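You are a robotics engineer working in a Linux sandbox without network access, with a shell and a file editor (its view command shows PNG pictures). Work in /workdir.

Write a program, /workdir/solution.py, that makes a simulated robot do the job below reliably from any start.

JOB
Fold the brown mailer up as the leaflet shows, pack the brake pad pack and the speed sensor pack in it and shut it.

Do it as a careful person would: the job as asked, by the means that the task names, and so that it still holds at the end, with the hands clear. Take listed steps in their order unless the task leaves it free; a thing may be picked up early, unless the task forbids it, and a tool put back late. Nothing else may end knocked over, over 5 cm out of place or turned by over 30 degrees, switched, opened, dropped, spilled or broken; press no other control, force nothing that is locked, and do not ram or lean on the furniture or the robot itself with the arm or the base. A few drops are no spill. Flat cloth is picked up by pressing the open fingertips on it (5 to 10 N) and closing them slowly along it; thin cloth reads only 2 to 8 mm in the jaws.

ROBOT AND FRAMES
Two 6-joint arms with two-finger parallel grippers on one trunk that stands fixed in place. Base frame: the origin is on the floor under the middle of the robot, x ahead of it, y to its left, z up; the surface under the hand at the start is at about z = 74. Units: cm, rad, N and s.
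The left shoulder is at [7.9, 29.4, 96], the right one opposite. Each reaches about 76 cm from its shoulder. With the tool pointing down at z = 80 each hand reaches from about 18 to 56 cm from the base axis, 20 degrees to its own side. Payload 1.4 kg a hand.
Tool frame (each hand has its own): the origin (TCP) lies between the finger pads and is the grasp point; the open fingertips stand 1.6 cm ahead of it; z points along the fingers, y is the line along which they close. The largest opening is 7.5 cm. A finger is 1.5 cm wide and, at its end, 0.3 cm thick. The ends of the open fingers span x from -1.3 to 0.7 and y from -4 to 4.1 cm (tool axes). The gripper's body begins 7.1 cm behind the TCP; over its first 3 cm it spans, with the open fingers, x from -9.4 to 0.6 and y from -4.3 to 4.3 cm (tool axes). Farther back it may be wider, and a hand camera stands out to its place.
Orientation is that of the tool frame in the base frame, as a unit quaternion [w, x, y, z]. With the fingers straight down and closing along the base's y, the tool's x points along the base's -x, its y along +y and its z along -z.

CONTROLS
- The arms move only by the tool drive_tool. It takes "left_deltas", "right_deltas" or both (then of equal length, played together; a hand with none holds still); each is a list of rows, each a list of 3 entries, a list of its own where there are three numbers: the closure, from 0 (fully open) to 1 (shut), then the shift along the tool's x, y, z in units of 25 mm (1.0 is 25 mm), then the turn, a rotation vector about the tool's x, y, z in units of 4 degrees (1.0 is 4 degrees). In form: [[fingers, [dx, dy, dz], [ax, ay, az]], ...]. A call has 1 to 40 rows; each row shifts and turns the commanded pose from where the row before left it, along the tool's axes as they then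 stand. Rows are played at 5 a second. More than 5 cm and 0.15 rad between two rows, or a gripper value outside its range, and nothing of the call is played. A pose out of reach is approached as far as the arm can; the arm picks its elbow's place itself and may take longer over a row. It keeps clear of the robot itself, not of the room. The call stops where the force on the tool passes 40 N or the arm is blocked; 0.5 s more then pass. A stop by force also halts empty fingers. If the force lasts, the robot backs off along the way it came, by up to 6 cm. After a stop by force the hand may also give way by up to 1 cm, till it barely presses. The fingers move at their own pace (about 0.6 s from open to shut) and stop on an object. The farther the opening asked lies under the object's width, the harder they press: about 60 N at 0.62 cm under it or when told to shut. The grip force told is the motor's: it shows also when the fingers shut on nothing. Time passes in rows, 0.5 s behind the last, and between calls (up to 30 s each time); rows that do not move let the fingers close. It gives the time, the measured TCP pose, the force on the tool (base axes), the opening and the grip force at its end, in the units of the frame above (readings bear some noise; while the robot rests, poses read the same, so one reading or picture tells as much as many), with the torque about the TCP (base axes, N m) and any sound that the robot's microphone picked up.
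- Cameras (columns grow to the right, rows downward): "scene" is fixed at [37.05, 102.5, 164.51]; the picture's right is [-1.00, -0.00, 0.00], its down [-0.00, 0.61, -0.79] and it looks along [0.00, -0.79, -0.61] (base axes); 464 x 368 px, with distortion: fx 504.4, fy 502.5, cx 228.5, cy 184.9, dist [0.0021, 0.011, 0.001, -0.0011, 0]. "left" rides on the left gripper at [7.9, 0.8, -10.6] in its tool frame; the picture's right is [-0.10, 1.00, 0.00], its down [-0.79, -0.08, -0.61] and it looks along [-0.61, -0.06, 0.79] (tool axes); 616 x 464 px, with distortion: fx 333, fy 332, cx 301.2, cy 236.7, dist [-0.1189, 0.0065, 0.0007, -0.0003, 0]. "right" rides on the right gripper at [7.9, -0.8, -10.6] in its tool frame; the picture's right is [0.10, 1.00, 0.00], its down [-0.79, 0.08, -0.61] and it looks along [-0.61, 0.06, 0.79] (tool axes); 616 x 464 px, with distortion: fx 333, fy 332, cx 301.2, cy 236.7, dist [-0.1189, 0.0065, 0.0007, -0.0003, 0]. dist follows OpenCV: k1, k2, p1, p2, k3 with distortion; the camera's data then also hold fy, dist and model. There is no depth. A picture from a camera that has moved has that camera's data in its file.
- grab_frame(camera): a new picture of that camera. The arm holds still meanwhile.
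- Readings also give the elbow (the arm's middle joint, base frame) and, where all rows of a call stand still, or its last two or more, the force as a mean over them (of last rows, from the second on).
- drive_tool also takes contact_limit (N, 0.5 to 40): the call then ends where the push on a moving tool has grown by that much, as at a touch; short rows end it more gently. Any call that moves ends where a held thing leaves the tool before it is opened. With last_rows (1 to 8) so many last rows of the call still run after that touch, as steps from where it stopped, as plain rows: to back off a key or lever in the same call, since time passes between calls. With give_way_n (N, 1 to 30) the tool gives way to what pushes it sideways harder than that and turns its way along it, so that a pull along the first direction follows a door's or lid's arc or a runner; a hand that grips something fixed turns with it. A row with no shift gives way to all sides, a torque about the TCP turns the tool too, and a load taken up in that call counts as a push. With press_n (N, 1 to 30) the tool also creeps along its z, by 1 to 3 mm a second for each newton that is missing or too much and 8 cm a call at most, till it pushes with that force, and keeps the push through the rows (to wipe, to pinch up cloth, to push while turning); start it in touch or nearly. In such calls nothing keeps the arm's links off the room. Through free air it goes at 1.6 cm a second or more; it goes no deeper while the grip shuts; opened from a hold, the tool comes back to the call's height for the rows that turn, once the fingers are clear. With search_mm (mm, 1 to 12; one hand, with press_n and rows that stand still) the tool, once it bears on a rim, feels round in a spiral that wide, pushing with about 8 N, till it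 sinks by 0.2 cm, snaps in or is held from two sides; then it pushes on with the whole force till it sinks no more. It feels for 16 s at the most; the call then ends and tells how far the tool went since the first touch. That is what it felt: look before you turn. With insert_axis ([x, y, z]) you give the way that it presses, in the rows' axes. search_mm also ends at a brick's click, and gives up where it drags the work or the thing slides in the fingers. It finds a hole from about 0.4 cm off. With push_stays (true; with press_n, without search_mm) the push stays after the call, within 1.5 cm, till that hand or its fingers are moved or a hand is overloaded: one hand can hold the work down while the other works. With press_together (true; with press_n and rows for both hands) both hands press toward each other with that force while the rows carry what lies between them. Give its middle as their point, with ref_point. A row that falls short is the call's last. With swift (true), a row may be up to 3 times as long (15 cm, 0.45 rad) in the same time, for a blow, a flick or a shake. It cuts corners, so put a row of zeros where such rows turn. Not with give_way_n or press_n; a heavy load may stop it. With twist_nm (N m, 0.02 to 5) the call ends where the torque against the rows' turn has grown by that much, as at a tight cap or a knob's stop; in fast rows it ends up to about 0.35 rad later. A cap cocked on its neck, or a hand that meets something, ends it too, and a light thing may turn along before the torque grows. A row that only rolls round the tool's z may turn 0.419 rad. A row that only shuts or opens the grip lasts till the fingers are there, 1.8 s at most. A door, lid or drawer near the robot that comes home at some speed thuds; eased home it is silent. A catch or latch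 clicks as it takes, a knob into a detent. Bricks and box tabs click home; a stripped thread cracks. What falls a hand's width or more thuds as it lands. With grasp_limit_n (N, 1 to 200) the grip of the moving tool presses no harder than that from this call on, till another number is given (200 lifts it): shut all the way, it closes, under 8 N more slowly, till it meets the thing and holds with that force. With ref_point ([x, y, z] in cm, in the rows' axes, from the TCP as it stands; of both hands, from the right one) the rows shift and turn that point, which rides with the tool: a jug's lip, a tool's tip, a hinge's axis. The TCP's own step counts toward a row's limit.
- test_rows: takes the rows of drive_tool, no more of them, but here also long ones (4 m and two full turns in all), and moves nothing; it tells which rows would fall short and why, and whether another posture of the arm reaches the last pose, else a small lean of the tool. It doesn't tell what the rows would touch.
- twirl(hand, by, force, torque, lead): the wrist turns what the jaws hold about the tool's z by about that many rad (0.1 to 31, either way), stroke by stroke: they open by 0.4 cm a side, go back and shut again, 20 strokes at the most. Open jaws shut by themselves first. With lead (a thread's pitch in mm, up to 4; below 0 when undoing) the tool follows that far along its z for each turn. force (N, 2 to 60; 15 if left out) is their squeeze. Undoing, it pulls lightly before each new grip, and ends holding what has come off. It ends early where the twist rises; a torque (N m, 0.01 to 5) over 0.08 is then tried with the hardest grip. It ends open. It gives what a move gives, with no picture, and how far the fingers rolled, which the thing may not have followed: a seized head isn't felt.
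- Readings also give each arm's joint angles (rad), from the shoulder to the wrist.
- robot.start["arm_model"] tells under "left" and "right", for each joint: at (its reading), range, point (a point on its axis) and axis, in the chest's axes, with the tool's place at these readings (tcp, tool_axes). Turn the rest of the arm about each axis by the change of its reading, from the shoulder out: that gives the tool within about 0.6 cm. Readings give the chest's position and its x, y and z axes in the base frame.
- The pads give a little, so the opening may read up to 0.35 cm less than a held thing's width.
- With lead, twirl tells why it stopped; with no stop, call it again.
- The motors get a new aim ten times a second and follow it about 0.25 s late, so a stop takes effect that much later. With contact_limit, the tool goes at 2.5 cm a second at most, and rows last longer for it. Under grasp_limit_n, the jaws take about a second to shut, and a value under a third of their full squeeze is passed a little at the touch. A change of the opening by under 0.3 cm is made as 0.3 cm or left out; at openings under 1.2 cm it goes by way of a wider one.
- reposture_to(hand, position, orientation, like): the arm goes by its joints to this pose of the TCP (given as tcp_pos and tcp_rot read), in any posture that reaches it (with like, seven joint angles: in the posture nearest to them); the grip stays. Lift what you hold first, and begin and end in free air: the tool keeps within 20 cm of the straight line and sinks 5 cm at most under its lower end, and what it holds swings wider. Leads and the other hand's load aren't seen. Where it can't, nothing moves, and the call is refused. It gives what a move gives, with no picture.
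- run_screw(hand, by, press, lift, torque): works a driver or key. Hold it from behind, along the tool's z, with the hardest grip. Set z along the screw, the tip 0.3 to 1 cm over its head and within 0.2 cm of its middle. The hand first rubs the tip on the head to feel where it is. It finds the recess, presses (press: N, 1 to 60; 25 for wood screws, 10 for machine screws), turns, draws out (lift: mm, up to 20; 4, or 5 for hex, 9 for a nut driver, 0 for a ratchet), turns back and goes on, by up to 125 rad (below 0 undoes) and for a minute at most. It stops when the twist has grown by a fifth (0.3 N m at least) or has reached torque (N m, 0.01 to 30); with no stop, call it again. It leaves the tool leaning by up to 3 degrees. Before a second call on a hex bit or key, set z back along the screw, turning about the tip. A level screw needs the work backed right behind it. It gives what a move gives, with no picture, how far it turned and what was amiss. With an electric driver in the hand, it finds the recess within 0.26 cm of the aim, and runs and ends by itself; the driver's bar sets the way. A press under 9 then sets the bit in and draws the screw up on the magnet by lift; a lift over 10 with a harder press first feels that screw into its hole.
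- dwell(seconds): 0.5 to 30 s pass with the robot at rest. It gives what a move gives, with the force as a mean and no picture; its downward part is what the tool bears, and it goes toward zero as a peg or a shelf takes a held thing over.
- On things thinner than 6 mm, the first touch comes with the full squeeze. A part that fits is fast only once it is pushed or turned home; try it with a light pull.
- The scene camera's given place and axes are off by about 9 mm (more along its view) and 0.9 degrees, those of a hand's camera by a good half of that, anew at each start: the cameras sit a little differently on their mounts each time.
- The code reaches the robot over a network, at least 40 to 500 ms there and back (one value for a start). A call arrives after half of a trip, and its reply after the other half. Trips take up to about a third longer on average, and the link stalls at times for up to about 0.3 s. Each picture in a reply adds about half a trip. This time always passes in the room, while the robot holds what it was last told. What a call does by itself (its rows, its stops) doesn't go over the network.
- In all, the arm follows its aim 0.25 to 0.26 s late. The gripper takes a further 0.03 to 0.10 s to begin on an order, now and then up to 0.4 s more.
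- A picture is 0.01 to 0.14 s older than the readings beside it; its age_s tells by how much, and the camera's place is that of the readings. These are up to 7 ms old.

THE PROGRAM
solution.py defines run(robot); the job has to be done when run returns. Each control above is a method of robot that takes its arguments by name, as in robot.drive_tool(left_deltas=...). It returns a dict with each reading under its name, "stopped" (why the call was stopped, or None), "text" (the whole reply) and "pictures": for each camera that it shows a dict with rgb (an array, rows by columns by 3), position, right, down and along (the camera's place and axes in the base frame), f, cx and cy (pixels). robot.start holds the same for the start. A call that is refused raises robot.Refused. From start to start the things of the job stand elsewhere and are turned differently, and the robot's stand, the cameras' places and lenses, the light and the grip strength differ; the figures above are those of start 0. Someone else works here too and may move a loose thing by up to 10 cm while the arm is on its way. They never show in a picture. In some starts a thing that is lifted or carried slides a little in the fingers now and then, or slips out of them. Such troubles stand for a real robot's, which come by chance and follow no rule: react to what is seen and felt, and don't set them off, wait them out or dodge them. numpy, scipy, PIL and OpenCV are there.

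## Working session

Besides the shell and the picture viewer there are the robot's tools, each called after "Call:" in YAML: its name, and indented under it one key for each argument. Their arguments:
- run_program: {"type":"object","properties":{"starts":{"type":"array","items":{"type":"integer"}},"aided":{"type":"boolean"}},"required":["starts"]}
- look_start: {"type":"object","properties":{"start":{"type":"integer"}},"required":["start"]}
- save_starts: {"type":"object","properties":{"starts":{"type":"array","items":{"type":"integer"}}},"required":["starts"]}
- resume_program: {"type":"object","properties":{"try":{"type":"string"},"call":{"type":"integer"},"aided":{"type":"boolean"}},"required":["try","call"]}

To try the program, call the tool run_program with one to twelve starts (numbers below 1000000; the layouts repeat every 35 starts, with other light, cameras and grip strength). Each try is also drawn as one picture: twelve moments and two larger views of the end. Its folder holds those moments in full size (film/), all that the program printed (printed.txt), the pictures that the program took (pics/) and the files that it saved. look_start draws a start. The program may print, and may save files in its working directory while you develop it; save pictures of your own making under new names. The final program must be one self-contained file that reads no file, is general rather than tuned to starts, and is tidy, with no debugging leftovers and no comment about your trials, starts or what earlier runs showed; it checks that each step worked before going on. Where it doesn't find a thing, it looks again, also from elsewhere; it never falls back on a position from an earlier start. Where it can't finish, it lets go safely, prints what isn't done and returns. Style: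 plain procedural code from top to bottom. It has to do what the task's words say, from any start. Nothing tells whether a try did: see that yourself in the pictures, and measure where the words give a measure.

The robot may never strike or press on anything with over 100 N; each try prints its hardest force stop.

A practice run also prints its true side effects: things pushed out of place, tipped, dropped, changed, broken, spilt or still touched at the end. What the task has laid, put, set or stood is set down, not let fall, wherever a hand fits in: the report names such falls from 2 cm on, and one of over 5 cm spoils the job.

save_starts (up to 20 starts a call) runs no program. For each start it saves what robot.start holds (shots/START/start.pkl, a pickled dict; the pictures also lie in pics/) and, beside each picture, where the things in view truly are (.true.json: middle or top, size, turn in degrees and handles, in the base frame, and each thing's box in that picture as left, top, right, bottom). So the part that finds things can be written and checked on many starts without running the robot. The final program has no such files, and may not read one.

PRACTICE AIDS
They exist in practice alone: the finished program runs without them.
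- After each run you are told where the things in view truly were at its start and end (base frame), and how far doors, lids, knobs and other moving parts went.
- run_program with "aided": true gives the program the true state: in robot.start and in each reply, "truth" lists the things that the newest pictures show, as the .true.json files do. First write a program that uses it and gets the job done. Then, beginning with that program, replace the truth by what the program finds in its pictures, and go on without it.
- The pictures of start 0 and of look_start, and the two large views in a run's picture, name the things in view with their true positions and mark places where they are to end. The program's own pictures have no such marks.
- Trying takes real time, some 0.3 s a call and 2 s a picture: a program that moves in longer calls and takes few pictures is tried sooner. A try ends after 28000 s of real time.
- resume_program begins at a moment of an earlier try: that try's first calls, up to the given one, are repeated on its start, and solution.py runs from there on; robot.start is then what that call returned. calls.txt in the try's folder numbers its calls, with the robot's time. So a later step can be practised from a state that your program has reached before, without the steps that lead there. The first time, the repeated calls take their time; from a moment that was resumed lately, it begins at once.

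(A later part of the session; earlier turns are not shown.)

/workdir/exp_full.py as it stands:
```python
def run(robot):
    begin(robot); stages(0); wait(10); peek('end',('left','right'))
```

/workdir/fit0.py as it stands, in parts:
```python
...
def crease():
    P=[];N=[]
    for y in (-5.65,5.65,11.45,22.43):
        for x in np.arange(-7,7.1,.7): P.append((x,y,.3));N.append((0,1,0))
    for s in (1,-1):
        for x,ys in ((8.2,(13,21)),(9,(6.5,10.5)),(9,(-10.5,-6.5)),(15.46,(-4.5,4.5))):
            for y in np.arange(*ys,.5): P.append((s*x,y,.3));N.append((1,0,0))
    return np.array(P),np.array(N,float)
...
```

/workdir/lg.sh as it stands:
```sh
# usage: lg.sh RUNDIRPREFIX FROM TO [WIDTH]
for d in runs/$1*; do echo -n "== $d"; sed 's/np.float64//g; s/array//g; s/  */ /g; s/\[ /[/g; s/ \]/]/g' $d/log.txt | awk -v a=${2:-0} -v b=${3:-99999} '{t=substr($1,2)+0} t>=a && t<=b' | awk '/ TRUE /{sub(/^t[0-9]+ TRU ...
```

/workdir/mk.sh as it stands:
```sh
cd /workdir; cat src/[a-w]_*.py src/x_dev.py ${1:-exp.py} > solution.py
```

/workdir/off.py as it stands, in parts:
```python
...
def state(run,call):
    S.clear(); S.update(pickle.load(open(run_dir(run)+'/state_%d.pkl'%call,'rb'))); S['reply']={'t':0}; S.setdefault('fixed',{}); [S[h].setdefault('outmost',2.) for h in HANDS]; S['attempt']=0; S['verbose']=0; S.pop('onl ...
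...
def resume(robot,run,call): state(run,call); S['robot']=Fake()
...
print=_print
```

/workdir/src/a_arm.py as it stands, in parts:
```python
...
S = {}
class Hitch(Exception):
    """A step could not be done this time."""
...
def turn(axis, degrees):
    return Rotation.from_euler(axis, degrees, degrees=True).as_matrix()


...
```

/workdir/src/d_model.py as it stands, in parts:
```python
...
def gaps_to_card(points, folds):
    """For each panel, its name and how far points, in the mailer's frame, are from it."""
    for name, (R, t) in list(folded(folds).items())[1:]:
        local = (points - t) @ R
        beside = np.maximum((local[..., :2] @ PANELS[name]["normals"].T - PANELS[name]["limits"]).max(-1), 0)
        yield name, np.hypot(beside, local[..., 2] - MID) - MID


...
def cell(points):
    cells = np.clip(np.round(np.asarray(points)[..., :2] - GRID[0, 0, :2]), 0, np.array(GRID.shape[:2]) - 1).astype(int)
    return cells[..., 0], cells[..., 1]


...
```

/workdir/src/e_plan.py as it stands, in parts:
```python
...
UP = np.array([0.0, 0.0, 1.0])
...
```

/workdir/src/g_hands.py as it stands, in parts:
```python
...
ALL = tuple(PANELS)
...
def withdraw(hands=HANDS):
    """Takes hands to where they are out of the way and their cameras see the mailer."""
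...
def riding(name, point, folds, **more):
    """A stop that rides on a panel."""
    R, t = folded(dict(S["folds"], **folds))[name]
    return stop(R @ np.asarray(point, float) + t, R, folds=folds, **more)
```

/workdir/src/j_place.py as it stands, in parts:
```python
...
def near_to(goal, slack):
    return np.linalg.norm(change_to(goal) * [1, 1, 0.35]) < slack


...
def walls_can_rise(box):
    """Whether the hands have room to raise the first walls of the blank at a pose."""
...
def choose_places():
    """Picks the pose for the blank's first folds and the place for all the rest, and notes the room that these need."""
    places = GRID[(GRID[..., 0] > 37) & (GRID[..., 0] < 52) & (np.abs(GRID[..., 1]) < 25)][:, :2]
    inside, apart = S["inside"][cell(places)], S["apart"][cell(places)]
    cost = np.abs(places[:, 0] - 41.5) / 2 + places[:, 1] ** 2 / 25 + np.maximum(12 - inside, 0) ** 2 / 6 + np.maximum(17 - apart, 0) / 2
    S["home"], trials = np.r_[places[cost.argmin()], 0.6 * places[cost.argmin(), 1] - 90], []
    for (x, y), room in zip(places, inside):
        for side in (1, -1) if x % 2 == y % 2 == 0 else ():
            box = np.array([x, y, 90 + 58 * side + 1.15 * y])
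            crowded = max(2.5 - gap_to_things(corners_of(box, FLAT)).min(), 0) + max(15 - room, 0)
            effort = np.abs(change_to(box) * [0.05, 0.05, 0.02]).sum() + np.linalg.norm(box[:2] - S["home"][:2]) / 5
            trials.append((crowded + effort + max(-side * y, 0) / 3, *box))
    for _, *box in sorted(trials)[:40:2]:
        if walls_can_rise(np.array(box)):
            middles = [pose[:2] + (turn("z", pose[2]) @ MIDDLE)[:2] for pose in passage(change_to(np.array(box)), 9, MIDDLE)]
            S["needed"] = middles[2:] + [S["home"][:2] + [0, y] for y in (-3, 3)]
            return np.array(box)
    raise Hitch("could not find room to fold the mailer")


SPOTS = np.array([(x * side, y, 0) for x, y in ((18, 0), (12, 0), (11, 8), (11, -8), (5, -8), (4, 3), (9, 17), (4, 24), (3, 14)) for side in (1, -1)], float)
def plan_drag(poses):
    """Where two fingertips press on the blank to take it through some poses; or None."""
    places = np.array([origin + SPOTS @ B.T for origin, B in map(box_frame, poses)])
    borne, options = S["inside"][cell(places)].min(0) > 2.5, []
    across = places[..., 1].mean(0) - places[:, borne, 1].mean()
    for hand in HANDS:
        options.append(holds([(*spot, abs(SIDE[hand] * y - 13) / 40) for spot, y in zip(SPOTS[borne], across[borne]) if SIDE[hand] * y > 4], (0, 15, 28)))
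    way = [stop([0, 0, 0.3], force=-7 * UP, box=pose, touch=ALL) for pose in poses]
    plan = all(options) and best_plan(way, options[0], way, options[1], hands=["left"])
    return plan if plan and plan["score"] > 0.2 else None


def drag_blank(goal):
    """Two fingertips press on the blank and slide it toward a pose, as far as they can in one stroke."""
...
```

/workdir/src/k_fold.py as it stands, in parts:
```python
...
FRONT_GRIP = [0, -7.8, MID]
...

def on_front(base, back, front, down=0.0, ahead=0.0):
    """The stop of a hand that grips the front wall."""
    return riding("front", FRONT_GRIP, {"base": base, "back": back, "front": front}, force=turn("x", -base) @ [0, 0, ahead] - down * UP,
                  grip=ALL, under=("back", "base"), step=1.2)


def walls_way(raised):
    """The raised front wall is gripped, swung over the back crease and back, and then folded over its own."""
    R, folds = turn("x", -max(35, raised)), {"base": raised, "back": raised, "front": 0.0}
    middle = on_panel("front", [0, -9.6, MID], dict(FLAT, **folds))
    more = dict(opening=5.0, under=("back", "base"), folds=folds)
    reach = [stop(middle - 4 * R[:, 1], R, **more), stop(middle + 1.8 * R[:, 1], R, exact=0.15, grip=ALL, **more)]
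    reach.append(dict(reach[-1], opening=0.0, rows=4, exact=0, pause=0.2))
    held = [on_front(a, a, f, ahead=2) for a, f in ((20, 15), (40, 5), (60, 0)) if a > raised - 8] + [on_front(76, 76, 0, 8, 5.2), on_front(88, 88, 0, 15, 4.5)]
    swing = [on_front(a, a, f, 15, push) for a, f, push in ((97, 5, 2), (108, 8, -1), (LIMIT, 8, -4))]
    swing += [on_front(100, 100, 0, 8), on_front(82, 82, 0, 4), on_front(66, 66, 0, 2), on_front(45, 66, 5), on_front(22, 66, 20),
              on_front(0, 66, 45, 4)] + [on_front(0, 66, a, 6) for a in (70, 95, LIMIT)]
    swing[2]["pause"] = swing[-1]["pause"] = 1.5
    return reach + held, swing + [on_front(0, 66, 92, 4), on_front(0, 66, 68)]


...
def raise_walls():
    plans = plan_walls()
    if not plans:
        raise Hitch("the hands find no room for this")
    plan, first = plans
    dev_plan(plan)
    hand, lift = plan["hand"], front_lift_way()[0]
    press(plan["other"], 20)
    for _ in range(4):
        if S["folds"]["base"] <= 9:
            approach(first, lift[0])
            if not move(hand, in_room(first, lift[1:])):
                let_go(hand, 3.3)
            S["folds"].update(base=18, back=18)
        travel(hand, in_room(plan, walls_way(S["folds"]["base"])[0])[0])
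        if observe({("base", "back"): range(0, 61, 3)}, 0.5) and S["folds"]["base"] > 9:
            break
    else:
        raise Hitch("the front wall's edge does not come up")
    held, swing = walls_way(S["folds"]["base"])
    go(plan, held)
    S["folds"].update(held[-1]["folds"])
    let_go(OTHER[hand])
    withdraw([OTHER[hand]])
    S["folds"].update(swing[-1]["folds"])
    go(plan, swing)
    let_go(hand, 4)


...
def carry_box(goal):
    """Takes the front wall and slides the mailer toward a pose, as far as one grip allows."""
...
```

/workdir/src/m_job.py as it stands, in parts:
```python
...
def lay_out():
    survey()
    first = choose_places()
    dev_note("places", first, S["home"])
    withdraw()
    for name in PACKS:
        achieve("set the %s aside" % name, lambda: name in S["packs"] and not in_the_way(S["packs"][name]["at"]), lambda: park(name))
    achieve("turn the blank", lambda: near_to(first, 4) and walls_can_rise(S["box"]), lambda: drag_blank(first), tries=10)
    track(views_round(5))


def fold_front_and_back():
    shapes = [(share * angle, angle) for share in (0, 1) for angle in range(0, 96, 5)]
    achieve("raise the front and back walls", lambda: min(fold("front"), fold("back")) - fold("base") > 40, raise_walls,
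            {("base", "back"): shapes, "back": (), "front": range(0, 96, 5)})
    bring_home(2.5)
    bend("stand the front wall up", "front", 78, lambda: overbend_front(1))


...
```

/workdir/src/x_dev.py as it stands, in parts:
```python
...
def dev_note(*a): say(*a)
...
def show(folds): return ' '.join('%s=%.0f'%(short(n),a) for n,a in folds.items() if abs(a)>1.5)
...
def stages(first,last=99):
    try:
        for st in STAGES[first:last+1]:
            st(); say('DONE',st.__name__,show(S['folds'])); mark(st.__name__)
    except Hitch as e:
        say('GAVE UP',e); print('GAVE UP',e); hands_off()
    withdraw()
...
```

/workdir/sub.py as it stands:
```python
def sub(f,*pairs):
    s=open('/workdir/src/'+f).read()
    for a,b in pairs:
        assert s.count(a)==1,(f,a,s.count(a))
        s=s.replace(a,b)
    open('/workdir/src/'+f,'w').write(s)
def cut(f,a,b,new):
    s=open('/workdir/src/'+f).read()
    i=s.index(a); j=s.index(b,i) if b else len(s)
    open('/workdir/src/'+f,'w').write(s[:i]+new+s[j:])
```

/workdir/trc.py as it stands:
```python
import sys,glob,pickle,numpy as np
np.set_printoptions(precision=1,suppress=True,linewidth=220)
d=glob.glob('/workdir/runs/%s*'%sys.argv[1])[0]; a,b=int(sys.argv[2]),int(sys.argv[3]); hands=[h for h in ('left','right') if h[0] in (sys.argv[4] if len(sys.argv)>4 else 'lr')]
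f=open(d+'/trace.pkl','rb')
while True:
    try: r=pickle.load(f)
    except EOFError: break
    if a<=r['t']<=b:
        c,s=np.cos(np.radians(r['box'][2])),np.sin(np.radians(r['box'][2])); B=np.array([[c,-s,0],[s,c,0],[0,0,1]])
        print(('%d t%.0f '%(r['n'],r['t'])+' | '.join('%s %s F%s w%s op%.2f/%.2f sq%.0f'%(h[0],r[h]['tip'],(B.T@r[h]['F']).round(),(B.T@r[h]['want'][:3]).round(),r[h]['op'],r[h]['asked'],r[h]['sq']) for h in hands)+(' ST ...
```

```bash
cd /workdir; python3 - <<'E'
exec(open('/workdir/sub.py').read())
sub('k_fold.py',
("""def on_front(base, back, front, down=0.0, ahead=0.0):
    \"\"\"The stop of a hand that grips the front wall.\"\"\"
    return riding("front", FRONT_GRIP, {"base": base, "back": back, "front": front}, force=turn("x", -base) @ [0, 0, ahead] - down * UP,
                  grip=ALL, under=("back", "base"), step=1.2)
""","""def on_front(base, back, front, down=0.0, ahead=0.0, inward=0.0):
    \"\"\"The stop of a hand that grips the front wall; it pushes down, round the back crease, and toward that crease.\"\"\"
    return riding("front", FRONT_GRIP, {"base": base, "back": back, "front": front}, force=turn("x", -base) @ [0, inward, ahead] - down * UP,
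                  grip=ALL, under=("back", "base"), step=1.2)
"""),
("""    held = [on_front(a, a, f, ahead=2) for a, f in ((20, 15), (40, 5), (60, 0)) if a > raised - 8] + [on_front(76, 76, 0, 8, 5.2), on_front(88, 88, 0, 15, 4.5)]
""","""    held = [on_front(a, a, f, 0, 1.5 + a / 40, 3 + a / 8) for a, f in ((20, 15), (40, 5), (60, 0), (76, 0)) if a > raised - 8]
    held = [dict(s, step=0.8) for s in held + [on_front(88, 88, 0, 15, 4.5)]]
"""),
("""    if not plans:
        raise Hitch("the hands find no room for this")
    plan, first = plans
""","""    if not plans:
        return drag_blank(S["first"])
    plan, first = plans
"""))
sub('j_place.py',
("""    borne, options = S["inside"][cell(places)].min(0) > 2.5, []
""","""    lying = np.min([gap for _, gap in gaps_to_card(SPOTS, S["folds"])], 0) < 0.6
    borne, options = lying & (S["inside"][cell(places)].min(0) > 2.5), []
"""),
("""            return np.array(box)
""","""            S["first"] = np.array(box)
            return
"""))
sub('m_job.py',
("""    first = choose_places()
    dev_note("places", first, S["home"])
""","""    choose_places()
    dev_note("places", S["first"], S["home"])
"""),
("""lambda: near_to(first, 4) and walls_can_rise(S["box"]), lambda: drag_blank(first), tries=10)""","""lambda: near_to(S["first"], 4) and walls_can_rise(S["box"]), lambda: drag_blank(S["first"]), tries=10)"""),
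(""""front": range(0, 96, 5)})
""",""""front": range(0, 96, 5)}, tries=6)
"""))
E
cat > t.py <<'E'
exec(open('/workdir/off.py').read())
state('122_start2',109); S['first']=S['box'].copy()
S['box']=np.array([36.5,7.3,35.]); S['folds'].update(base=41.5,back=41.5)
for k in range(3):
    try: raise_walls()
    except Hitch as e: print(e)
    print(S['box'],show(S['folds'])); withdraw()
    if S['folds']['front']>40: break
E
python3 t.py
cat > exp.py <<'E'
def run(robot):
    resume(robot,'122_start2',109)
    S['first']=S['box'].copy()
    stages(1,1)
E
sh mk.sh
```

```text
the hands cannot both reach the blank
[36.5  7.3 35. ] base=42 back=42
the hands cannot both reach the blank
[36.5  7.3 35. ] base=42 back=42
the hands cannot both reach the blank
[36.5  7.3 35. ] base=42 back=42
```

Call:
resume_program:
  try: "122_start2"
  call: 109
  aided: true

```text
start 2: the program ran to its end; ended at 404 s after 107 calls; force stops 0; side effects: none; picture: runs/123_start2/film.png
truly, at the start (base frame, cm): brown mailer middle [52.5, -7.0, 74.1], turned 73.0 degrees; brake pad pack middle [43.0, 28.3, 74.8], turned -77.0 degrees; brown mailer inside top [52.1, -6.9, 74.3], turned 73.0 degrees; speed sensor pack middle [32.5, -28.8, 74.8], turned -44.0 degrees; brown mailer left back ear middle [41.0, -15.5, 74.1], turned to 0.0 degrees (shut 90.0, open 0.0); brown mailer left lid wing middle [33.1, -11.8, 74.1], turned to 0.0 degrees (shut 90.0, open 0.0); brown mailer right lid wing middle [39.3, 7.9, 74.1], turned to 0.0 degrees (shut 90.0, open 0.0); brown mailer tuck flap middle [28.6, 0.4, 74.1], turned to -0.0 degrees (shut 90.0, open 0.0); brown mailer left wall top middle [47.8, -21.8, 74.1], turned to 0.0 degrees (shut 90.0, open 0.0);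 brown mailer left outer wall middle [48.8, -18.7, 74.1], turned to -0.0 degrees (shut 90.0, open 0.0); brown mailer lid middle [36.3, -2.0, 74.1], turned to -0.0 degrees (shut 90.0, open 0.0); brown mailer left inner wall middle [46.9, -24.8, 74.1], turned to 0.0 degrees (shut 90.0, open 0.0); brown mailer back wall middle [44.3, -4.5, 74.1], turned to -0.0 degrees (shut 90.0, open 0.0); brown mailer right back ear middle [47.9, 6.4, 74.1], turned to 0.0 degrees (shut 90.0, open 0.0); brown mailer left front ear middle [57.1, -20.5, 74.1], turned to -0.0 degrees (shut 90.0, open 0.0); brown mailer right outer wall middle [56.1, 4.7, 74.1], turned to -0.0 degrees (shut 90.0, open 0.0)
truly, at the end (base frame, cm): brown mailer middle [42.3, 1.4, 74.2], turned -90.0 degrees; brake pad pack middle [39.8, 42.0, 74.8], turned -161.0 degrees; brown mailer inside top [42.7, 1.4, 74.3], turned -90.0 degrees; speed sensor pack middle [40.1, -41.7, 74.8], turned -20.0 degrees; brown mailer left lid wing middle [53.2, 11.7, 84.2], turned to 0.6 degrees (shut 90.0, open 0.0); brown mailer left inner wall middle [42.3, 20.1, 74.2], turned to -0.0 degrees (shut 90.0, open 0.0); brown mailer left front ear middle [36.1, 12.9, 76.9], turned to -6.1 degrees (shut 90.0, open 0.0); brown mailer left wall top middle [42.3, 16.9, 74.2], turned to 0.1 degrees (shut 90.0, open 0.0); brown mailer right inner wall middle [42.3, -17.3, 74.2], turned to 0.9 degrees (shut 90.0, open 0.0); brown mailer right lid wing middle [53.2, -8.9, 84.3], turned to 0.8 degrees (shut 90.0, open 0.0); brown mailer right front ear middle [36.1, -10.0, 76.9], turned to -6.1 degrees (shut 90.0, open 0.0); brown mailer right wall top middle [42.3, -14.1, 74.2], turned to -0.9 degrees (shut 90.0, open 0.0); brown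 mailer left outer wall middle [42.3, 13.7, 74.1], turned to 0.0 degrees (shut 90.0, open 0.0); brown mailer left back ear middle [49.2, 12.9, 76.6], turned to 0.1 degrees (shut 90.0, open 0.0); brown mailer right outer wall middle [42.3, -10.8, 74.2], turned to 0.0 degrees (shut 90.0, open 0.0); brown mailer right back ear middle [49.2, -10.1, 76.6], turned to 0.9 degrees (shut 90.0, open 0.0)
truly, parts that move: brown mailer left back ear turns from 90 (shut) to 0 (open) degrees: 0 at the start, -0.4 to 0.8 on the way, 0.1 at the end; brown mailer left lid wing turns from 90 (shut) to 0 (open) degrees: 0 at the start, 0 to 0.6 on the way, 0.6 at the end; brown mailer right lid wing turns from 90 (shut) to 0 (open) degrees: 0 at the start, 0 to 0.8 on the way, 0.8 at the end; brown mailer tuck flap turns from 90 (shut) to 0 (open) degrees: -0 at the start, -0 to 0.2 on the way, 0.2 at the end; brown mailer left wall top turns from 90 (shut) to 0 (open) degrees: 0 at the start, 0 to 0.2 on the way, 0.1 at the end; brown mailer left outer wall turns from 90 (shut) to 0 (open) degrees: -0 at the start, -0.3 to 2 on the way, 0 at the end; brown mailer lid turns from 90 (shut) to 0 (open) degrees: -0 at the start, -0.2 to 0.4 on the way, -0.2 at the end; brown mailer left inner wall turns from 90 (shut) to 0 (open) degrees: 0 at the start, 0 to 0 on the way, -0 at the end
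```

```bash
cd /workdir; sh lg.sh 123 190 9999 200; python3 trc.py 123 250 300
```

```text
== runs/123_start2
t204 plan right 1.00 [0. 0. 0.] tilt90 az60 | [3. 9.2 0.] tilt28 az-120
t211 obs113 lr 0.91 [42. -0.3 33.8] err[-0.1 -0.1 -0.1] 
t222 obs119 r 0.74 [42. -0.3 33.3] err[-0. -0.2 -0.5] 
t247 obs134 r 0.76 [42. -0.2 34.7] err[-0. -0.1 0.9] back=17/18 base=18/17 
t292 obs153 lr 0.95 [42.1 -0.2 34.1] err[-0.2 -0.1 0.] back=62/64 front=65/63 base=0/0  M153
t292 plan right 1.00 [0. 0. 0.] tilt90 az80 
t299 obs156 lr 0.90 [42.2 -0.1 33.8] err[-0.1 -0. -0.3] 
t320 obs172 lr 0.91 [41.3 0.4 -52.9] err[-0.2 -0.1 -0.2]  M172
t320 plan right 1.00 [0. 0. 0.] tilt90 az90 
t330 obs176 lr 0.90 [41.3 0.4 -52.7] err[-0.2 -0.1 -0.] 
t348 obs187 lr 0.91 [41.8 1.3 -89.1] err[-0.2 -0.1 -0.1]  M187
t348 plan left 1.00 [0. 0. 0.] tilt25 az90 | [17. 3.5 0.] tilt28 az-150
t357 obs190 lr 0.85 [41.7 1.3 -89.1] err[-0.3 -0.1 -0.1] 
t368 obs194 l 0.71 [42. 1.3 -89.3] err[0. -0. -0.3] 
t404 obs216 lr 0.86 [42.1 1.3 -90.1] err[-0.2 -0.1 -0.1]  M216
t404 DONE fold_front_and_back front=85 back=63 fe+=-7 fe-=-7 M216
137 t250 l [3.1 9.4 0.3] F[-3 5 25] w[0 0 -20] op0.00/0.00 sq40 | r [0.2 -7.3 3.8] F[0 2 -5] w[0 0 0] op4.97/5.00 sq0
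138 t251 l [3.1 9.4 0.3] F[-3 5 26] w[0 0 -20] op0.00/0.00 sq40 | r [-0.1 -7.3 3.8] F[-6 5 2] w[0 0 0] op4.97/5.00 sq0
139 t253 l [3.2 9.4 0.3] F[-2 4 25] w[0 0 -20] op0.00/0.00 sq40 | r [-0.1 -7.1 4.2] F[-0 -1 3] w[0 0 0] op0.36/0.00 sq7
140 t258 l [3.2 9.4 0.3] F[-2 3 25] w[0 0 -20] op0.00/0.00 sq40 | r [-0.3 6.3 13.2] F[-4 -4 14] w[-0 4 -15] op0.22/0.00 sq55
141 t260 l [3.1 9 0.7] F[-2 2 3] w[0 0 0] op0.00/0.00 sq40 | r [-0.3 6.5 13.2] F[-5 -4 14] w[-0 4 -15] op0.22/0.00 sq54
142 t262 l [4 10.7 6.5] F[-2 0 -4] w[0 0 0] op0.00/0.00 sq40 | r [-0.4 6.5 13.2] F[-5 -5 13] w[-0 4 -15] op0.22/0.00 sq55
143 t267 l [12 23.7 24.7] F[1 -2 2] w[0 0 0] op7.45/7.50 sq0 | r [-0.3 6.6 13.2] F[-4 -5 13] w[-0 4 -15] op0.22/0.00 sq55
144 t270 l [12 23.7 24.7] F[0 -1 3] w[0 0 0] op7.45/7.50 sq0 | r [-0.2 11.8 9.5] F[-7 -7 6] w[0 -4 -13] op0.22/0.00 sq55
145 t279 l [12 23.8 24.7] F[0 -1 1] w[0 0 0] op7.45/7.50 sq0 | r [-0 -3.8 1.9] F[-8 -1 10] w[0 0 -6] op0.22/0.00 sq54
146 t281 l [12 23.8 24.7] F[0 -0 2] w[0 0 0] op7.45/7.50 sq0 | r [0 -3.7 2] F[-9 -1 9] w[0 0 -6] op0.22/0.00 sq54
147 t283 l [12 23.8 24.7] F[1 -0 1] w[0 0 0] op7.45/7.50 sq0 | r [0.3 -6.7 2.3] F[-8 3 2] w[0 0 0] op0.22/0.00 sq55
148 t284 l [12 23.8 24.7] F[0 -0 1] w[0 0 0] op7.45/7.50 sq0 | r [0.2 -6.4 2.4] F[-5 1 2] w[0 0 0] op0.22/0.00 sq55
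149 t286 l [12 23.8 24.6] F[-0 -0 2] w[0 0 0] op7.45/7.50 sq0 | r [0.2 -6.5 2.4] F[-1 -1 0] w[0 0 0] op4.00/4.00 sq0
150 t288 l [12 23.8 24.6] F[-1 -1 1] w[0 0 0] op7.45/7.50 sq0 | r [-2.7 -8.7 7.7] F[9 -1 -3] w[0 0 0] op4.00/4.00 sq0
151 t292 l [12 23.9 24.6] F[-1 -1 1] w[0 0 0] op7.45/7.50 sq0 | r [-17.5 -19.4 25.6] F[1 0 -5] w[0 0 0] op7.49/7.50 sq0
154 t299 l [11.7 24 24.5] F[-1 -1 1] w[0 0 0] op7.45/7.50 sq0 | r [0.1 -9.1 7.7] F[-14 4 0] w[0 0 0] op4.00/4.00 sq0
```

```bash
cd /workdir; python3 - <<'E'
exec(open('/workdir/sub.py').read())
sub('k_fold.py',("""        return drag_blank(S["first"])
""","""        return carry_box(S["first"]) if S["folds"]["base"] > 25 else drag_blank(S["first"])
"""))
E
python3 t.py; sh mk.sh exp_full.py
```

```text
t1 plan right 1.00 [0. 0. 0.] tilt90 az70 
[41.9 -0.3 33.8] base=42 back=42
t16 plan right 1.00 [0. 0. 0.] tilt90 az60 | [3.  9.2 0. ] tilt28 az-120
[41.9 -0.3 33.8] front=68 back=66
```

Call:
run_program:
  starts: [3,8,9,10,11,12]
  aided: true

```text
start 3: the program ran to its end; ended at 1341 s after 712 calls; force stops 0; side effects: none; picture: runs/124_start3/film.png
truly, at the start (base frame, cm): brown mailer middle [45.9, -7.3, 74.1], turned 99.0 degrees; brake pad pack middle [37.6, 42.4, 74.8], turned -130.0 degrees; brown mailer inside top [45.5, -7.4, 74.3], turned 99.0 degrees; speed sensor pack middle [32.6, -32.7, 74.8], turned -109.0 degrees; brown mailer lid middle [29.2, -10.0, 74.1], turned to -0.0 degrees (shut 90.0, open 0.0); brown mailer left lid wing middle [30.7, -20.2, 74.1], turned to 0.0 degrees (shut 90.0, open 0.0); brown mailer back wall middle [37.4, -8.7, 74.1], turned to -0.0 degrees (shut 90.0, open 0.0); brown mailer tuck flap middle [21.2, -11.3, 74.1], turned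 to -0.0 degrees (shut 90.0, open 0.0); brown mailer left back ear middle [39.4, -20.0, 74.1], turned to 0.0 degrees (shut 90.0, open 0.0); brown mailer right lid wing middle [27.5, 0.2, 74.1], turned to 0.0 degrees (shut 90.0, open 0.0); brown mailer right back ear middle [35.8, 2.7, 74.1], turned to 0.0 degrees (shut 90.0, open 0.0); brown mailer left outer wall middle [47.8, -19.4, 74.1], turned to -0.0 degrees (shut 90.0, open 0.0); brown mailer left wall top middle [48.3, -22.6, 74.1], turned to 0.0 degrees (shut 90.0, open 0.0); brown mailer left inner wall middle [48.8, -25.8, 74.1], turned to 0.0 degrees (shut 90.0, open 0.0); brown mailer right outer wall middle [44.0, 4.8, 74.1], turned to -0.0 degrees (shut 90.0, open 0.0); brown mailer front wall middle [54.3, -6.0, 74.1], turned to 0.0 degrees (shut 90.0, open 0.0)
truly, at the end (base frame, cm): brown mailer right wall top middle [40.2, -8.6, 80.0], turned to 82.4 degrees (shut 90.0, open 0.0); brown mailer left wall top middle [40.3, 9.5, 80.0], turned to 80.5 degrees (shut 90.0, open 0.0); brown mailer right outer wall middle [40.2, -8.9, 77.1], turned to 89.6 degrees (shut 90.0, open 0.0); brown mailer left outer wall middle [40.3, 9.8, 77.1], turned to 89.6 degrees (shut 90.0, open 0.0); brown mailer right lid wing middle [40.2, -7.7, 77.6], turned to 91.5 degrees (shut 90.0, open 0.0); brown mailer right inner wall middle [40.2, -8.2, 77.2], turned to 96.8 degrees (shut 90.0, open 0.0); brown mailer left inner wall middle [40.3, 9.1, 77.2], turned to 98.7 degrees (shut 90.0, open 0.0); brown mailer left lid wing middle [40.3, 8.6, 77.6], turned to 92.0 degrees (shut 90.0, open 0.0); brown mailer lid middle [40.3, 0.5, 79.7], turned to 91.0 degrees (shut 90.0, open 0.0); brown mailer tuck flap middle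 [34.9, 0.5, 77.0], turned to 88.6 degrees (shut 90.0, open 0.0); brown mailer front wall middle [34.6, 0.5, 77.0], turned to 89.3 degrees (shut 90.0, open 0.0); brown mailer back wall middle [45.8, 0.4, 77.1], turned to 91.1 degrees (shut 90.0, open 0.0)
truly, parts that move: brown mailer lid turns from 90 (shut) to 0 (open) degrees: -0 at the start, -3.3 to 91.3 on the way, 91 at the end; brown mailer left lid wing turns from 90 (shut) to 0 (open) degrees: 0 at the start, 0 to 162.8 on the way, 92 at the end; brown mailer back wall turns from 90 (shut) to 0 (open) degrees: -0 at the start, -0 to 135.8 on the way, 91.1 at the end; brown mailer tuck flap turns from 90 (shut) to 0 (open) degrees: -0 at the start, -0.5 to 138.1 on the way, 88.6 at the end; brown mailer left back ear turns from 90 (shut) to 0 (open) degrees: 0 at the start, -0.2 to 159.3 on the way, 89.5 at the end; brown mailer right lid wing turns from 90 (shut) to 0 (open) degrees: 0 at the start, 0 to 162.3 on the way, 91.5 at the end; brown mailer right back ear turns from 90 (shut) to 0 (open) degrees: 0 at the start, -0.2 to 154.9 on the way, 89.5 at the end; brown mailer left outer wall turns from 90 (shut) to 0 (open) degrees: -0 at the start, -1.7 to 90.5 on the way, 89.6 at the end

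start 8: the program ran to its end; ended at 1391 s after 742 calls; force stops 0; side effects: none; picture: runs/124_start8/film.png
truly, at the start (base frame, cm): brown mailer middle [48.6, 2.2, 74.1], turned -58.0 degrees; brake pad pack middle [48.8, 26.4, 74.8], turned 90.0 degrees; brown mailer inside top [49.0, 2.4, 74.3], turned -58.0 degrees; speed sensor pack middle [52.7, -37.0, 74.8], turned -38.0 degrees; brown mailer right front ear middle [47.5, -12.0, 74.1], turned to -0.0 degrees (shut 90.0, open 0.0); brown mailer front wall middle [41.4, -2.3, 74.1], turned to 0.0 degrees (shut 90.0, open 0.0); brown mailer right outer wall middle [55.1, -8.2, 74.1], turned to -0.0 degrees (shut 90.0, open 0.0); brown mailer right wall top middle [56.8, -10.9, 74.1], turned to 0.0 degrees (shut 90.0, open 0.0); brown mailer right inner wall middle [58.5, -13.6, 74.1], turned to 0.0 degrees (shut 90.0, open 0.0); brown mailer left front ear middle [35.4, 7.5, 74.1], turned to -0.0 degrees (shut 90.0, open 0.0); brown mailer right back ear middle [61.8, -3.1, 74.1], turned to 0.0 degrees (shut 90.0, open 0.0); brown mailer left outer wall middle [42.2, 12.6, 74.1], turned to -0.0 degrees (shut 90.0, open 0.0); brown mailer back wall middle [55.9, 6.7, 74.1], turned to -0.0 degrees (shut 90.0, open 0.0); brown mailer left wall top middle [40.5, 15.4, 74.1], turned to 0.0 degrees (shut 90.0, open 0.0); brown mailer left inner wall middle [38.8, 18.1, 74.1], turned to 0.0 degrees (shut 90.0, open 0.0); brown mailer left back ear middle [49.7, 16.4, 74.1], turned to 0.0 degrees (shut 90.0, open 0.0)
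truly, at the end (base frame, cm): brown mailer right wall top middle [43.2, -9.3, 80.0], turned to 82.5 degrees (shut 90.0, open 0.0); brown mailer left wall top middle [44.5, 8.7, 80.0], turned to 82.3 degrees (shut 90.0, open 0.0); brown mailer right outer wall middle [43.2, -9.6, 77.1], turned to 89.6 degrees (shut 90.0, open 0.0); brown mailer right lid wing middle [43.3, -8.4, 77.7], turned to 92.7 degrees (shut 90.0, open 0.0); brown mailer right inner wall middle [43.2, -8.9, 77.2], turned to 96.8 degrees (shut 90.0, open 0.0); brown mailer left outer wall middle [44.5, 9.0, 77.1], turned to 89.6 degrees (shut 90.0, open 0.0); brown mailer left inner wall middle [44.5, 8.3, 77.2], turned to 97.0 degrees (shut 90.0, open 0.0); brown mailer left lid wing middle [44.5, 7.7, 77.7], turned to 96.2 degrees (shut 90.0, open 0.0); brown mailer lid middle [43.9, -0.3, 79.8], turned to 90.5 degrees (shut 90.0, open 0.0); brown mailer tuck flap middle [38.5, 0.1, 77.1], turned to 89.0 degrees (shut 90.0, open 0.0); brown mailer front wall middle [38.2, 0.1, 77.0], turned to 89.4 degrees (shut 90.0, open 0.0); brown mailer back wall middle [49.4, -0.7, 77.1], turned to 91.0 degrees (shut 90.0, open 0.0)
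truly, parts that move: brown mailer right front ear turns from 90 (shut) to 0 (open) degrees: -0 at the start, -21 to 172 on the way, 89.5 at the end; brown mailer front wall turns from 90 (shut) to 0 (open) degrees: 0 at the start, -8.7 to 145.8 on the way, 89.4 at the end; brown mailer right outer wall turns from 90 (shut) to 0 (open) degrees: -0 at the start, -0.1 to 90.5 on the way, 89.6 at the end; brown mailer right wall top turns from 90 (shut) to 0 (open) degrees: 0 at the start, 0 to 98.4 on the way, 82.5 at the end; brown mailer right inner wall turns from 90 (shut) to 0 (open) degrees: 0 at the start, 0 to 107.6 on the way, 96.8 at the end; brown mailer left front ear turns from 90 (shut) to 0 (open) degrees: -0 at the start, -21 to 172 on the way, 89.5 at the end; brown mailer right back ear turns from 90 (shut) to 0 (open) degrees: 0 at the start, -3.6 to 154.6 on the way, 89.5 at the end; brown mailer left outer wall turns from 90 (shut) to 0 (open) degrees: -0 at the start, -1.1 to 90.5 on the way, 89.6 at the end
fold the back ear: the hands find no room for this
fold the back ear: the hands find no room for this
fold the back ear: the hands find no room for this

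start 9: the program ran to its end; ended at 1394 s after 687 calls; force stops 0; side effects: none; picture: runs/124_start9/film.png
truly, at the start (base frame, cm): brown mailer middle [40.2, 9.8, 74.1], turned 155.0 degrees; brake pad pack middle [37.3, 33.0, 74.8], turned 123.0 degrees; brown mailer inside top [40.0, 9.5, 74.3], turned 155.0 degrees; speed sensor pack middle [52.9, -28.7, 74.8], turned 92.0 degrees; brown mailer lid middle [33.0, -5.5, 74.1], turned to -0.0 degrees (shut 90.0, open 0.0); brown mailer tuck flap middle [29.6, -12.8, 74.1], turned to -0.0 degrees (shut 90.0, open 0.0); brown mailer left lid wing middle [42.3, -10.0, 74.1], turned to 0.0 degrees (shut 90.0, open 0.0); brown mailer right lid wing middle [23.6, -1.2, 74.1], turned to 0.0 degrees (shut 90.0, open 0.0); brown mailer back wall middle [36.6, 2.1, 74.1], turned to -0.0 degrees (shut 90.0, open 0.0); brown mailer right outer wall middle [29.1, 15.0, 74.1], turned to -0.0 degrees (shut 90.0, open 0.0); brown mailer right wall top middle [26.2, 16.4, 74.1], turned to 0.0 degrees (shut 90.0, open 0.0); brown mailer left back ear middle [47.0, -2.7, 74.1], turned to 0.0 degrees (shut 90.0, open 0.0); brown mailer right back ear middle [26.2, 7.1, 74.1], turned to 0.0 degrees (shut 90.0, open 0.0); brown mailer right inner wall middle [23.3, 17.7, 74.1], turned to 0.0 degrees (shut 90.0, open 0.0); brown mailer right front ear middle [33.4, 22.3, 74.1], turned to -0.0 degrees (shut 90.0, open 0.0); brown mailer front wall middle [43.8, 17.5, 74.1], turned to 0.0 degrees (shut 90.0, open 0.0)
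truly, at the end (base frame, cm): brown mailer left wall top middle [40.6, 8.9, 80.0], turned to 81.5 degrees (shut 90.0, open 0.0); brown mailer right wall top middle [41.7, -9.1, 80.0], turned to 81.3 degrees (shut 90.0, open 0.0); brown mailer left outer wall middle [40.6, 9.2, 77.1], turned to 89.6 degrees (shut 90.0, open 0.0); brown mailer left inner wall middle [40.7, 8.5, 77.2], turned to 97.7 degrees (shut 90.0, open 0.0); brown mailer left lid wing middle [40.7, 8.0, 77.6], turned to 90.6 degrees (shut 90.0, open 0.0); brown mailer right outer wall middle [41.7, -9.5, 77.1], turned to 89.6 degrees (shut 90.0, open 0.0); brown mailer right inner wall middle [41.7, -8.8, 77.2], turned to 97.9 degrees (shut 90.0, open 0.0); brown mailer right lid wing middle [41.7, -8.3, 77.6], turned to 91.0 degrees (shut 90.0, open 0.0); brown mailer lid middle [41.2, -0.1, 79.7], turned to 91.2 degrees (shut 90.0, open 0.0); brown mailer front wall middle [35.5, -0.5, 77.0], turned to 89.2 degrees (shut 90.0, open 0.0); brown mailer tuck flap middle [35.8, -0.4, 76.9], turned to 88.4 degrees (shut 90.0, open 0.0); brown mailer back wall middle [46.7, 0.2, 77.1], turned to 91.2 degrees (shut 90.0, open 0.0)
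truly, parts that move: brown mailer lid turns from 90 (shut) to 0 (open) degrees: -0 at the start, -3.9 to 91.2 on the way, 91.2 at the end; brown mailer tuck flap turns from 90 (shut) to 0 (open) degrees: -0 at the start, -0 to 139.1 on the way, 88.4 at the end; brown mailer left lid wing turns from 90 (shut) to 0 (open) degrees: 0 at the start, 0 to 159 on the way, 90.6 at the end; brown mailer right lid wing turns from 90 (shut) to 0 (open) degrees: 0 at the start, 0 to 160.7 on the way, 91 at the end; brown mailer back wall turns from 90 (shut) to 0 (open) degrees: -0 at the start, -0 to 135.4 on the way, 91.2 at the end; brown mailer right outer wall turns from 90 (shut) to 0 (open) degrees: -0 at the start, -1.7 to 90.5 on the way, 89.6 at the end; brown mailer right wall top turns from 90 (shut) to 0 (open) degrees: 0 at the start, -0.8 to 99.4 on the way, 81.3 at the end; brown mailer left back ear turns from 90 (shut) to 0 (open) degrees: 0 at the start, -0.1 to 158 on the way, 89.5 at the end

start 10: the program ran to its end; ended at 1343 s after 734 calls; force stops 0; side effects: none; picture: runs/124_start10/film.png
truly, at the start (base frame, cm): brown mailer middle [35.9, -4.0, 74.1], turned -82.0 degrees; brake pad pack middle [31.2, 25.1, 74.8], turned 37.0 degrees; brown mailer inside top [36.3, -4.0, 74.3], turned -82.0 degrees; speed sensor pack middle [54.0, -39.9, 74.8], turned -1.0 degrees; brown mailer left front ear middle [25.9, 6.1, 74.1], turned to -0.0 degrees (shut 90.0, open 0.0); brown mailer left wall top middle [33.6, 11.3, 74.1], turned to 0.0 degrees (shut 90.0, open 0.0); brown mailer left outer wall middle [34.1, 8.1, 74.1], turned to -0.0 degrees (shut 90.0, open 0.0); brown mailer left inner wall middle [33.1, 14.4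, 74.1], turned to 0.0 degrees (shut 90.0, open 0.0); brown mailer front wall middle [27.4, -5.3, 74.1], turned to 0.0 degrees (shut 90.0, open 0.0); brown mailer left back ear middle [42.5, 8.6, 74.1], turned to 0.0 degrees (shut 90.0, open 0.0); brown mailer back wall middle [44.4, -2.8, 74.1], turned to -0.0 degrees (shut 90.0, open 0.0); brown mailer right front ear middle [29.2, -16.6, 74.1], turned to -0.0 degrees (shut 90.0, open 0.0); brown mailer left lid wing middle [51.2, 8.7, 74.1], turned to 0.0 degrees (shut 90.0, open 0.0); brown mailer right outer wall middle [37.7, -16.1, 74.1], turned to -0.0 degrees (shut 90.0, open 0.0); brown mailer lid middle [52.6, -1.5, 74.1], turned to -0.0 degrees (shut 90.0, open 0.0); brown mailer right back ear middle [45.9, -14.2, 74.1], turned to 0.0 degrees (shut 90.0, open 0.0)
truly, at the end (base frame, cm): brown mailer left wall top middle [38.9, 8.2, 80.0], turned to 80.4 degrees (shut 90.0, open 0.0); brown mailer right wall top middle [38.7, -9.8, 80.0], turned to 82.4 degrees (shut 90.0, open 0.0); brown mailer left outer wall middle [38.9, 8.6, 77.1], turned to 89.6 degrees (shut 90.0, open 0.0); brown mailer right outer wall middle [38.7, -10.1, 77.1], turned to 89.6 degrees (shut 90.0, open 0.0); brown mailer left inner wall middle [38.9, 7.8, 77.2], turned to 98.7 degrees (shut 90.0, open 0.0); brown mailer left lid wing middle [38.9, 7.3, 77.6], turned to 91.6 degrees (shut 90.0, open 0.0); brown mailer right inner wall middle [38.7, -9.4, 77.2], turned to 96.8 degrees (shut 90.0, open 0.0); brown mailer right lid wing middle [38.8, -8.9, 77.6], turned to 91.7 degrees (shut 90.0, open 0.0); brown mailer lid middle [38.8, -0.8, 79.7], turned to 91.3 degrees (shut 90.0, open 0.0); brown mailer front wall middle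 [33.1, -0.7, 77.0], turned to 89.3 degrees (shut 90.0, open 0.0); brown mailer back wall middle [44.4, -0.8, 77.1], turned to 91.1 degrees (shut 90.0, open 0.0)
truly, parts that move: brown mailer left front ear turns from 90 (shut) to 0 (open) degrees: -0 at the start, -15.5 to 166.5 on the way, 89.5 at the end; brown mailer left wall top turns from 90 (shut) to 0 (open) degrees: 0 at the start, -2 to 99.6 on the way, 80.4 at the end; brown mailer left outer wall turns from 90 (shut) to 0 (open) degrees: -0 at the start, -2.3 to 90.5 on the way, 89.6 at the end; brown mailer left inner wall turns from 90 (shut) to 0 (open) degrees: 0 at the start, -0.5 to 110.7 on the way, 98.7 at the end; brown mailer front wall turns from 90 (shut) to 0 (open) degrees: 0 at the start, -8.9 to 144.1 on the way, 89.3 at the end; brown mailer left back ear turns from 90 (shut) to 0 (open) degrees: 0 at the start, 0 to 158.9 on the way, 89.5 at the end; brown mailer back wall turns from 90 (shut) to 0 (open) degrees: -0 at the start, -0 to 134.2 on the way, 91.1 at the end; brown mailer right front ear turns from 90 (shut) to 0 (open) degrees: -0 at the start, -15.5 to 171.8 on the way, 89.5 at the end

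start 11: the program ran to its end; ended at 1445 s after 745 calls; force stops 0; side effects: none; picture: runs/124_start11/film.png
truly, at the start (base frame, cm): brown mailer middle [42.0, -9.7, 74.1], turned -89.0 degrees; brake pad pack middle [57.9, 17.4, 74.8], turned 6.0 degrees; brown mailer inside top [42.4, -9.7, 74.3], turned -89.0 degrees; speed sensor pack middle [52.7, -36.0, 74.8], turned 84.0 degrees; brown mailer right inner wall middle [42.2, -28.3, 74.1], turned to 0.0 degrees (shut 90.0, open 0.0); brown mailer right wall top middle [42.2, -25.2, 74.1], turned to 0.0 degrees (shut 90.0, open 0.0); brown mailer right outer wall middle [42.2, -21.9, 74.1], turned to -0.0 degrees (shut 90.0, open 0.0); brown mailer right front ear middle [33.7, -21.3, 74.1], turned to -0.0 degrees (shut 90.0, open 0.0); brown mailer right back ear middle [50.6, -21.1, 74.1], turned to 0.0 degrees (shut 90.0, open 0.0); brown mailer front wall middle [33.5, -9.8, 74.1], turned to 0.0 degrees (shut 90.0, open 0.0); brown mailer right lid wing middle [59.2, -19.8, 74.1], turned to 0.0 degrees (shut 90.0, open 0.0); brown mailer back wall middle [50.6, -9.6, 74.1], turned to -0.0 degrees (shut 90.0, open 0.0); brown mailer lid middle [59.0, -9.5, 74.1], turned to -0.0 degrees (shut 90.0, open 0.0); brown mailer left front ear middle [33.5, 1.7, 74.1], turned to -0.0 degrees (shut 90.0, open 0.0); brown mailer left outer wall middle [41.9, 2.6, 74.1], turned to -0.0 degrees (shut 90.0, open 0.0); brown mailer left back ear middle [50.3, 1.9, 74.1], turned to 0.0 degrees (shut 90.0, open 0.0)
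truly, at the end (base frame, cm): brown mailer left wall top middle [39.7, 9.4, 80.0], turned to 81.3 degrees (shut 90.0, open 0.0); brown mailer right wall top middle [40.3, -8.6, 80.0], turned to 81.5 degrees (shut 90.0, open 0.0); brown mailer left outer wall middle [39.7, 9.7, 77.1], turned to 89.6 degrees (shut 90.0, open 0.0); brown mailer left lid wing middle [39.8, 8.6, 77.6], turned to 90.7 degrees (shut 90.0, open 0.0); brown mailer left inner wall middle [39.8, 9.0, 77.2], turned to 97.9 degrees (shut 90.0, open 0.0); brown mailer right outer wall middle [40.3, -8.9, 77.1], turned to 89.6 degrees (shut 90.0, open 0.0); brown mailer right lid wing middle [40.3, -7.8, 77.6], turned to 89.9 degrees (shut 90.0, open 0.0); brown mailer right inner wall middle [40.3, -8.2, 77.2], turned to 97.8 degrees (shut 90.0, open 0.0); brown mailer lid middle [40.1, 0.4, 79.7], turned to 91.2 degrees (shut 90.0, open 0.0); brown mailer front wall middle [34.3, 0.2, 77.0], turned to 89.3 degrees (shut 90.0, open 0.0); brown mailer tuck flap middle [34.6, 0.2, 77.0], turned to 88.4 degrees (shut 90.0, open 0.0); brown mailer back wall middle [45.6, 0.6, 77.1], turned to 91.1 degrees (shut 90.0, open 0.0)
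truly, parts that move: brown mailer right inner wall turns from 90 (shut) to 0 (open) degrees: 0 at the start, 0 to 108.1 on the way, 97.8 at the end; brown mailer right wall top turns from 90 (shut) to 0 (open) degrees: 0 at the start, -1 to 99.1 on the way, 81.5 at the end; brown mailer right outer wall turns from 90 (shut) to 0 (open) degrees: -0 at the start, -1.6 to 90.5 on the way, 89.6 at the end; brown mailer right front ear turns from 90 (shut) to 0 (open) degrees: -0 at the start, -16.8 to 170.6 on the way, 89.5 at the end; brown mailer right back ear turns from 90 (shut) to 0 (open) degrees: 0 at the start, -3.7 to 152.8 on the way, 89.5 at the end; brown mailer front wall turns from 90 (shut) to 0 (open) degrees: 0 at the start, -9.2 to 144 on the way, 89.3 at the end; brown mailer right lid wing turns from 90 (shut) to 0 (open) degrees: 0 at the start, 0 to 159.8 on the way, 89.9 at the end; brown mailer back wall turns from 90 (shut) to 0 (open) degrees: -0 at the start, -0 to 135.6 on the way, 91.1 at the end
set the brake pad pack aside: the fingers did not close on the pack

start 12: the program ran to its end; ended at 1505 s after 747 calls; force stops 1, the hardest at 40 N; side effects: none; picture: runs/124_start12/film.png
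truly, at the start (base frame, cm): brown mailer middle [44.7, -10.4, 74.1], turned 6.0 degrees; brake pad pack middle [41.2, 39.2, 74.8], turned -28.0 degrees; brown mailer inside top [44.7, -10.0, 74.3], turned 6.0 degrees; speed sensor pack middle [44.1, -31.5, 74.8], turned -56.0 degrees; folded riding shorts middle [38.8, 79.0, 76.4], turned -89.0 degrees; folded riding shorts middle [38.1, 79.3, 74.8], turned -91.0 degrees; brown mailer left front ear middle [34.2, -20.0, 74.1], turned to -0.0 degrees (shut 90.0, open 0.0); brown mailer tuck flap middle [42.0, 14.4, 74.1], turned to -0.0 degrees (shut 90.0, open 0.0); brown mailer front wall middle [45.6, -18.9, 74.1], turned to 0.0 degrees (shut 90.0, open 0.0)
truly, at the end (base frame, cm): brown mailer left wall top middle [40.3, 9.3, 80.0], turned to 81.1 degrees (shut 90.0, open 0.0); brown mailer right wall top middle [40.6, -8.8, 80.0], turned to 82.0 degrees (shut 90.0, open 0.0); brown mailer left outer wall middle [40.3, 9.6, 77.1], turned to 89.6 degrees (shut 90.0, open 0.0); brown mailer left inner wall middle [40.3, 8.9, 77.2], turned to 98.1 degrees (shut 90.0, open 0.0); brown mailer left lid wing middle [40.4, 8.4, 77.6], turned to 92.6 degrees (shut 90.0, open 0.0); brown mailer right outer wall middle [40.6, -9.1, 77.1], turned to 89.6 degrees (shut 90.0, open 0.0); brown mailer right inner wall middle [40.6, -8.4, 77.2], turned to 97.3 degrees (shut 90.0, open 0.0); brown mailer right lid wing middle [40.6, -7.8, 77.6], turned to 93.7 degrees (shut 90.0, open 0.0); brown mailer lid middle [40.5, 0.3, 79.7], turned to 91.1 degrees (shut 90.0, open 0.0); brown mailer front wall middle [34.8, 0.2, 77.0], turned to 89.4 degrees (shut 90.0, open 0.0); brown mailer tuck flap middle [35.1, 0.2,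 77.0], turned to 88.4 degrees (shut 90.0, open 0.0); brown mailer back wall middle [46.1, 0.3, 77.1], turned to 91.1 degrees (shut 90.0, open 0.0)
truly, parts that move: brown mailer left front ear turns from 90 (shut) to 0 (open) degrees: -0 at the start, -7.7 to 163.5 on the way, 89.5 at the end; brown mailer tuck flap turns from 90 (shut) to 0 (open) degrees: -0 at the start, -0 to 143.6 on the way, 88.4 at the end; brown mailer front wall turns from 90 (shut) to 0 (open) degrees: 0 at the start, -8.6 to 140.2 on the way, 89.4 at the end; brown mailer left lid wing turns from 90 (shut) to 0 (open) degrees: 0 at the start, 0 to 164 on the way, 92.6 at the end; brown mailer left back ear turns from 90 (shut) to 0 (open) degrees: 0 at the start, -0.5 to 158.1 on the way, 89.5 at the end; brown mailer lid turns from 90 (shut) to 0 (open) degrees: -0 at the start, -3.2 to 91.5 on the way, 91.1 at the end; brown mailer left inner wall turns from 90 (shut) to 0 (open) degrees: 0 at the start, 0 to 109.3 on the way, 98.1 at the end; brown mailer left wall top turns from 90 (shut) to 0 (open) degrees: 0 at the start, 0 to 98.9 on the way, 81.1 at the end
raise the front and back walls: the right hand was held up
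```

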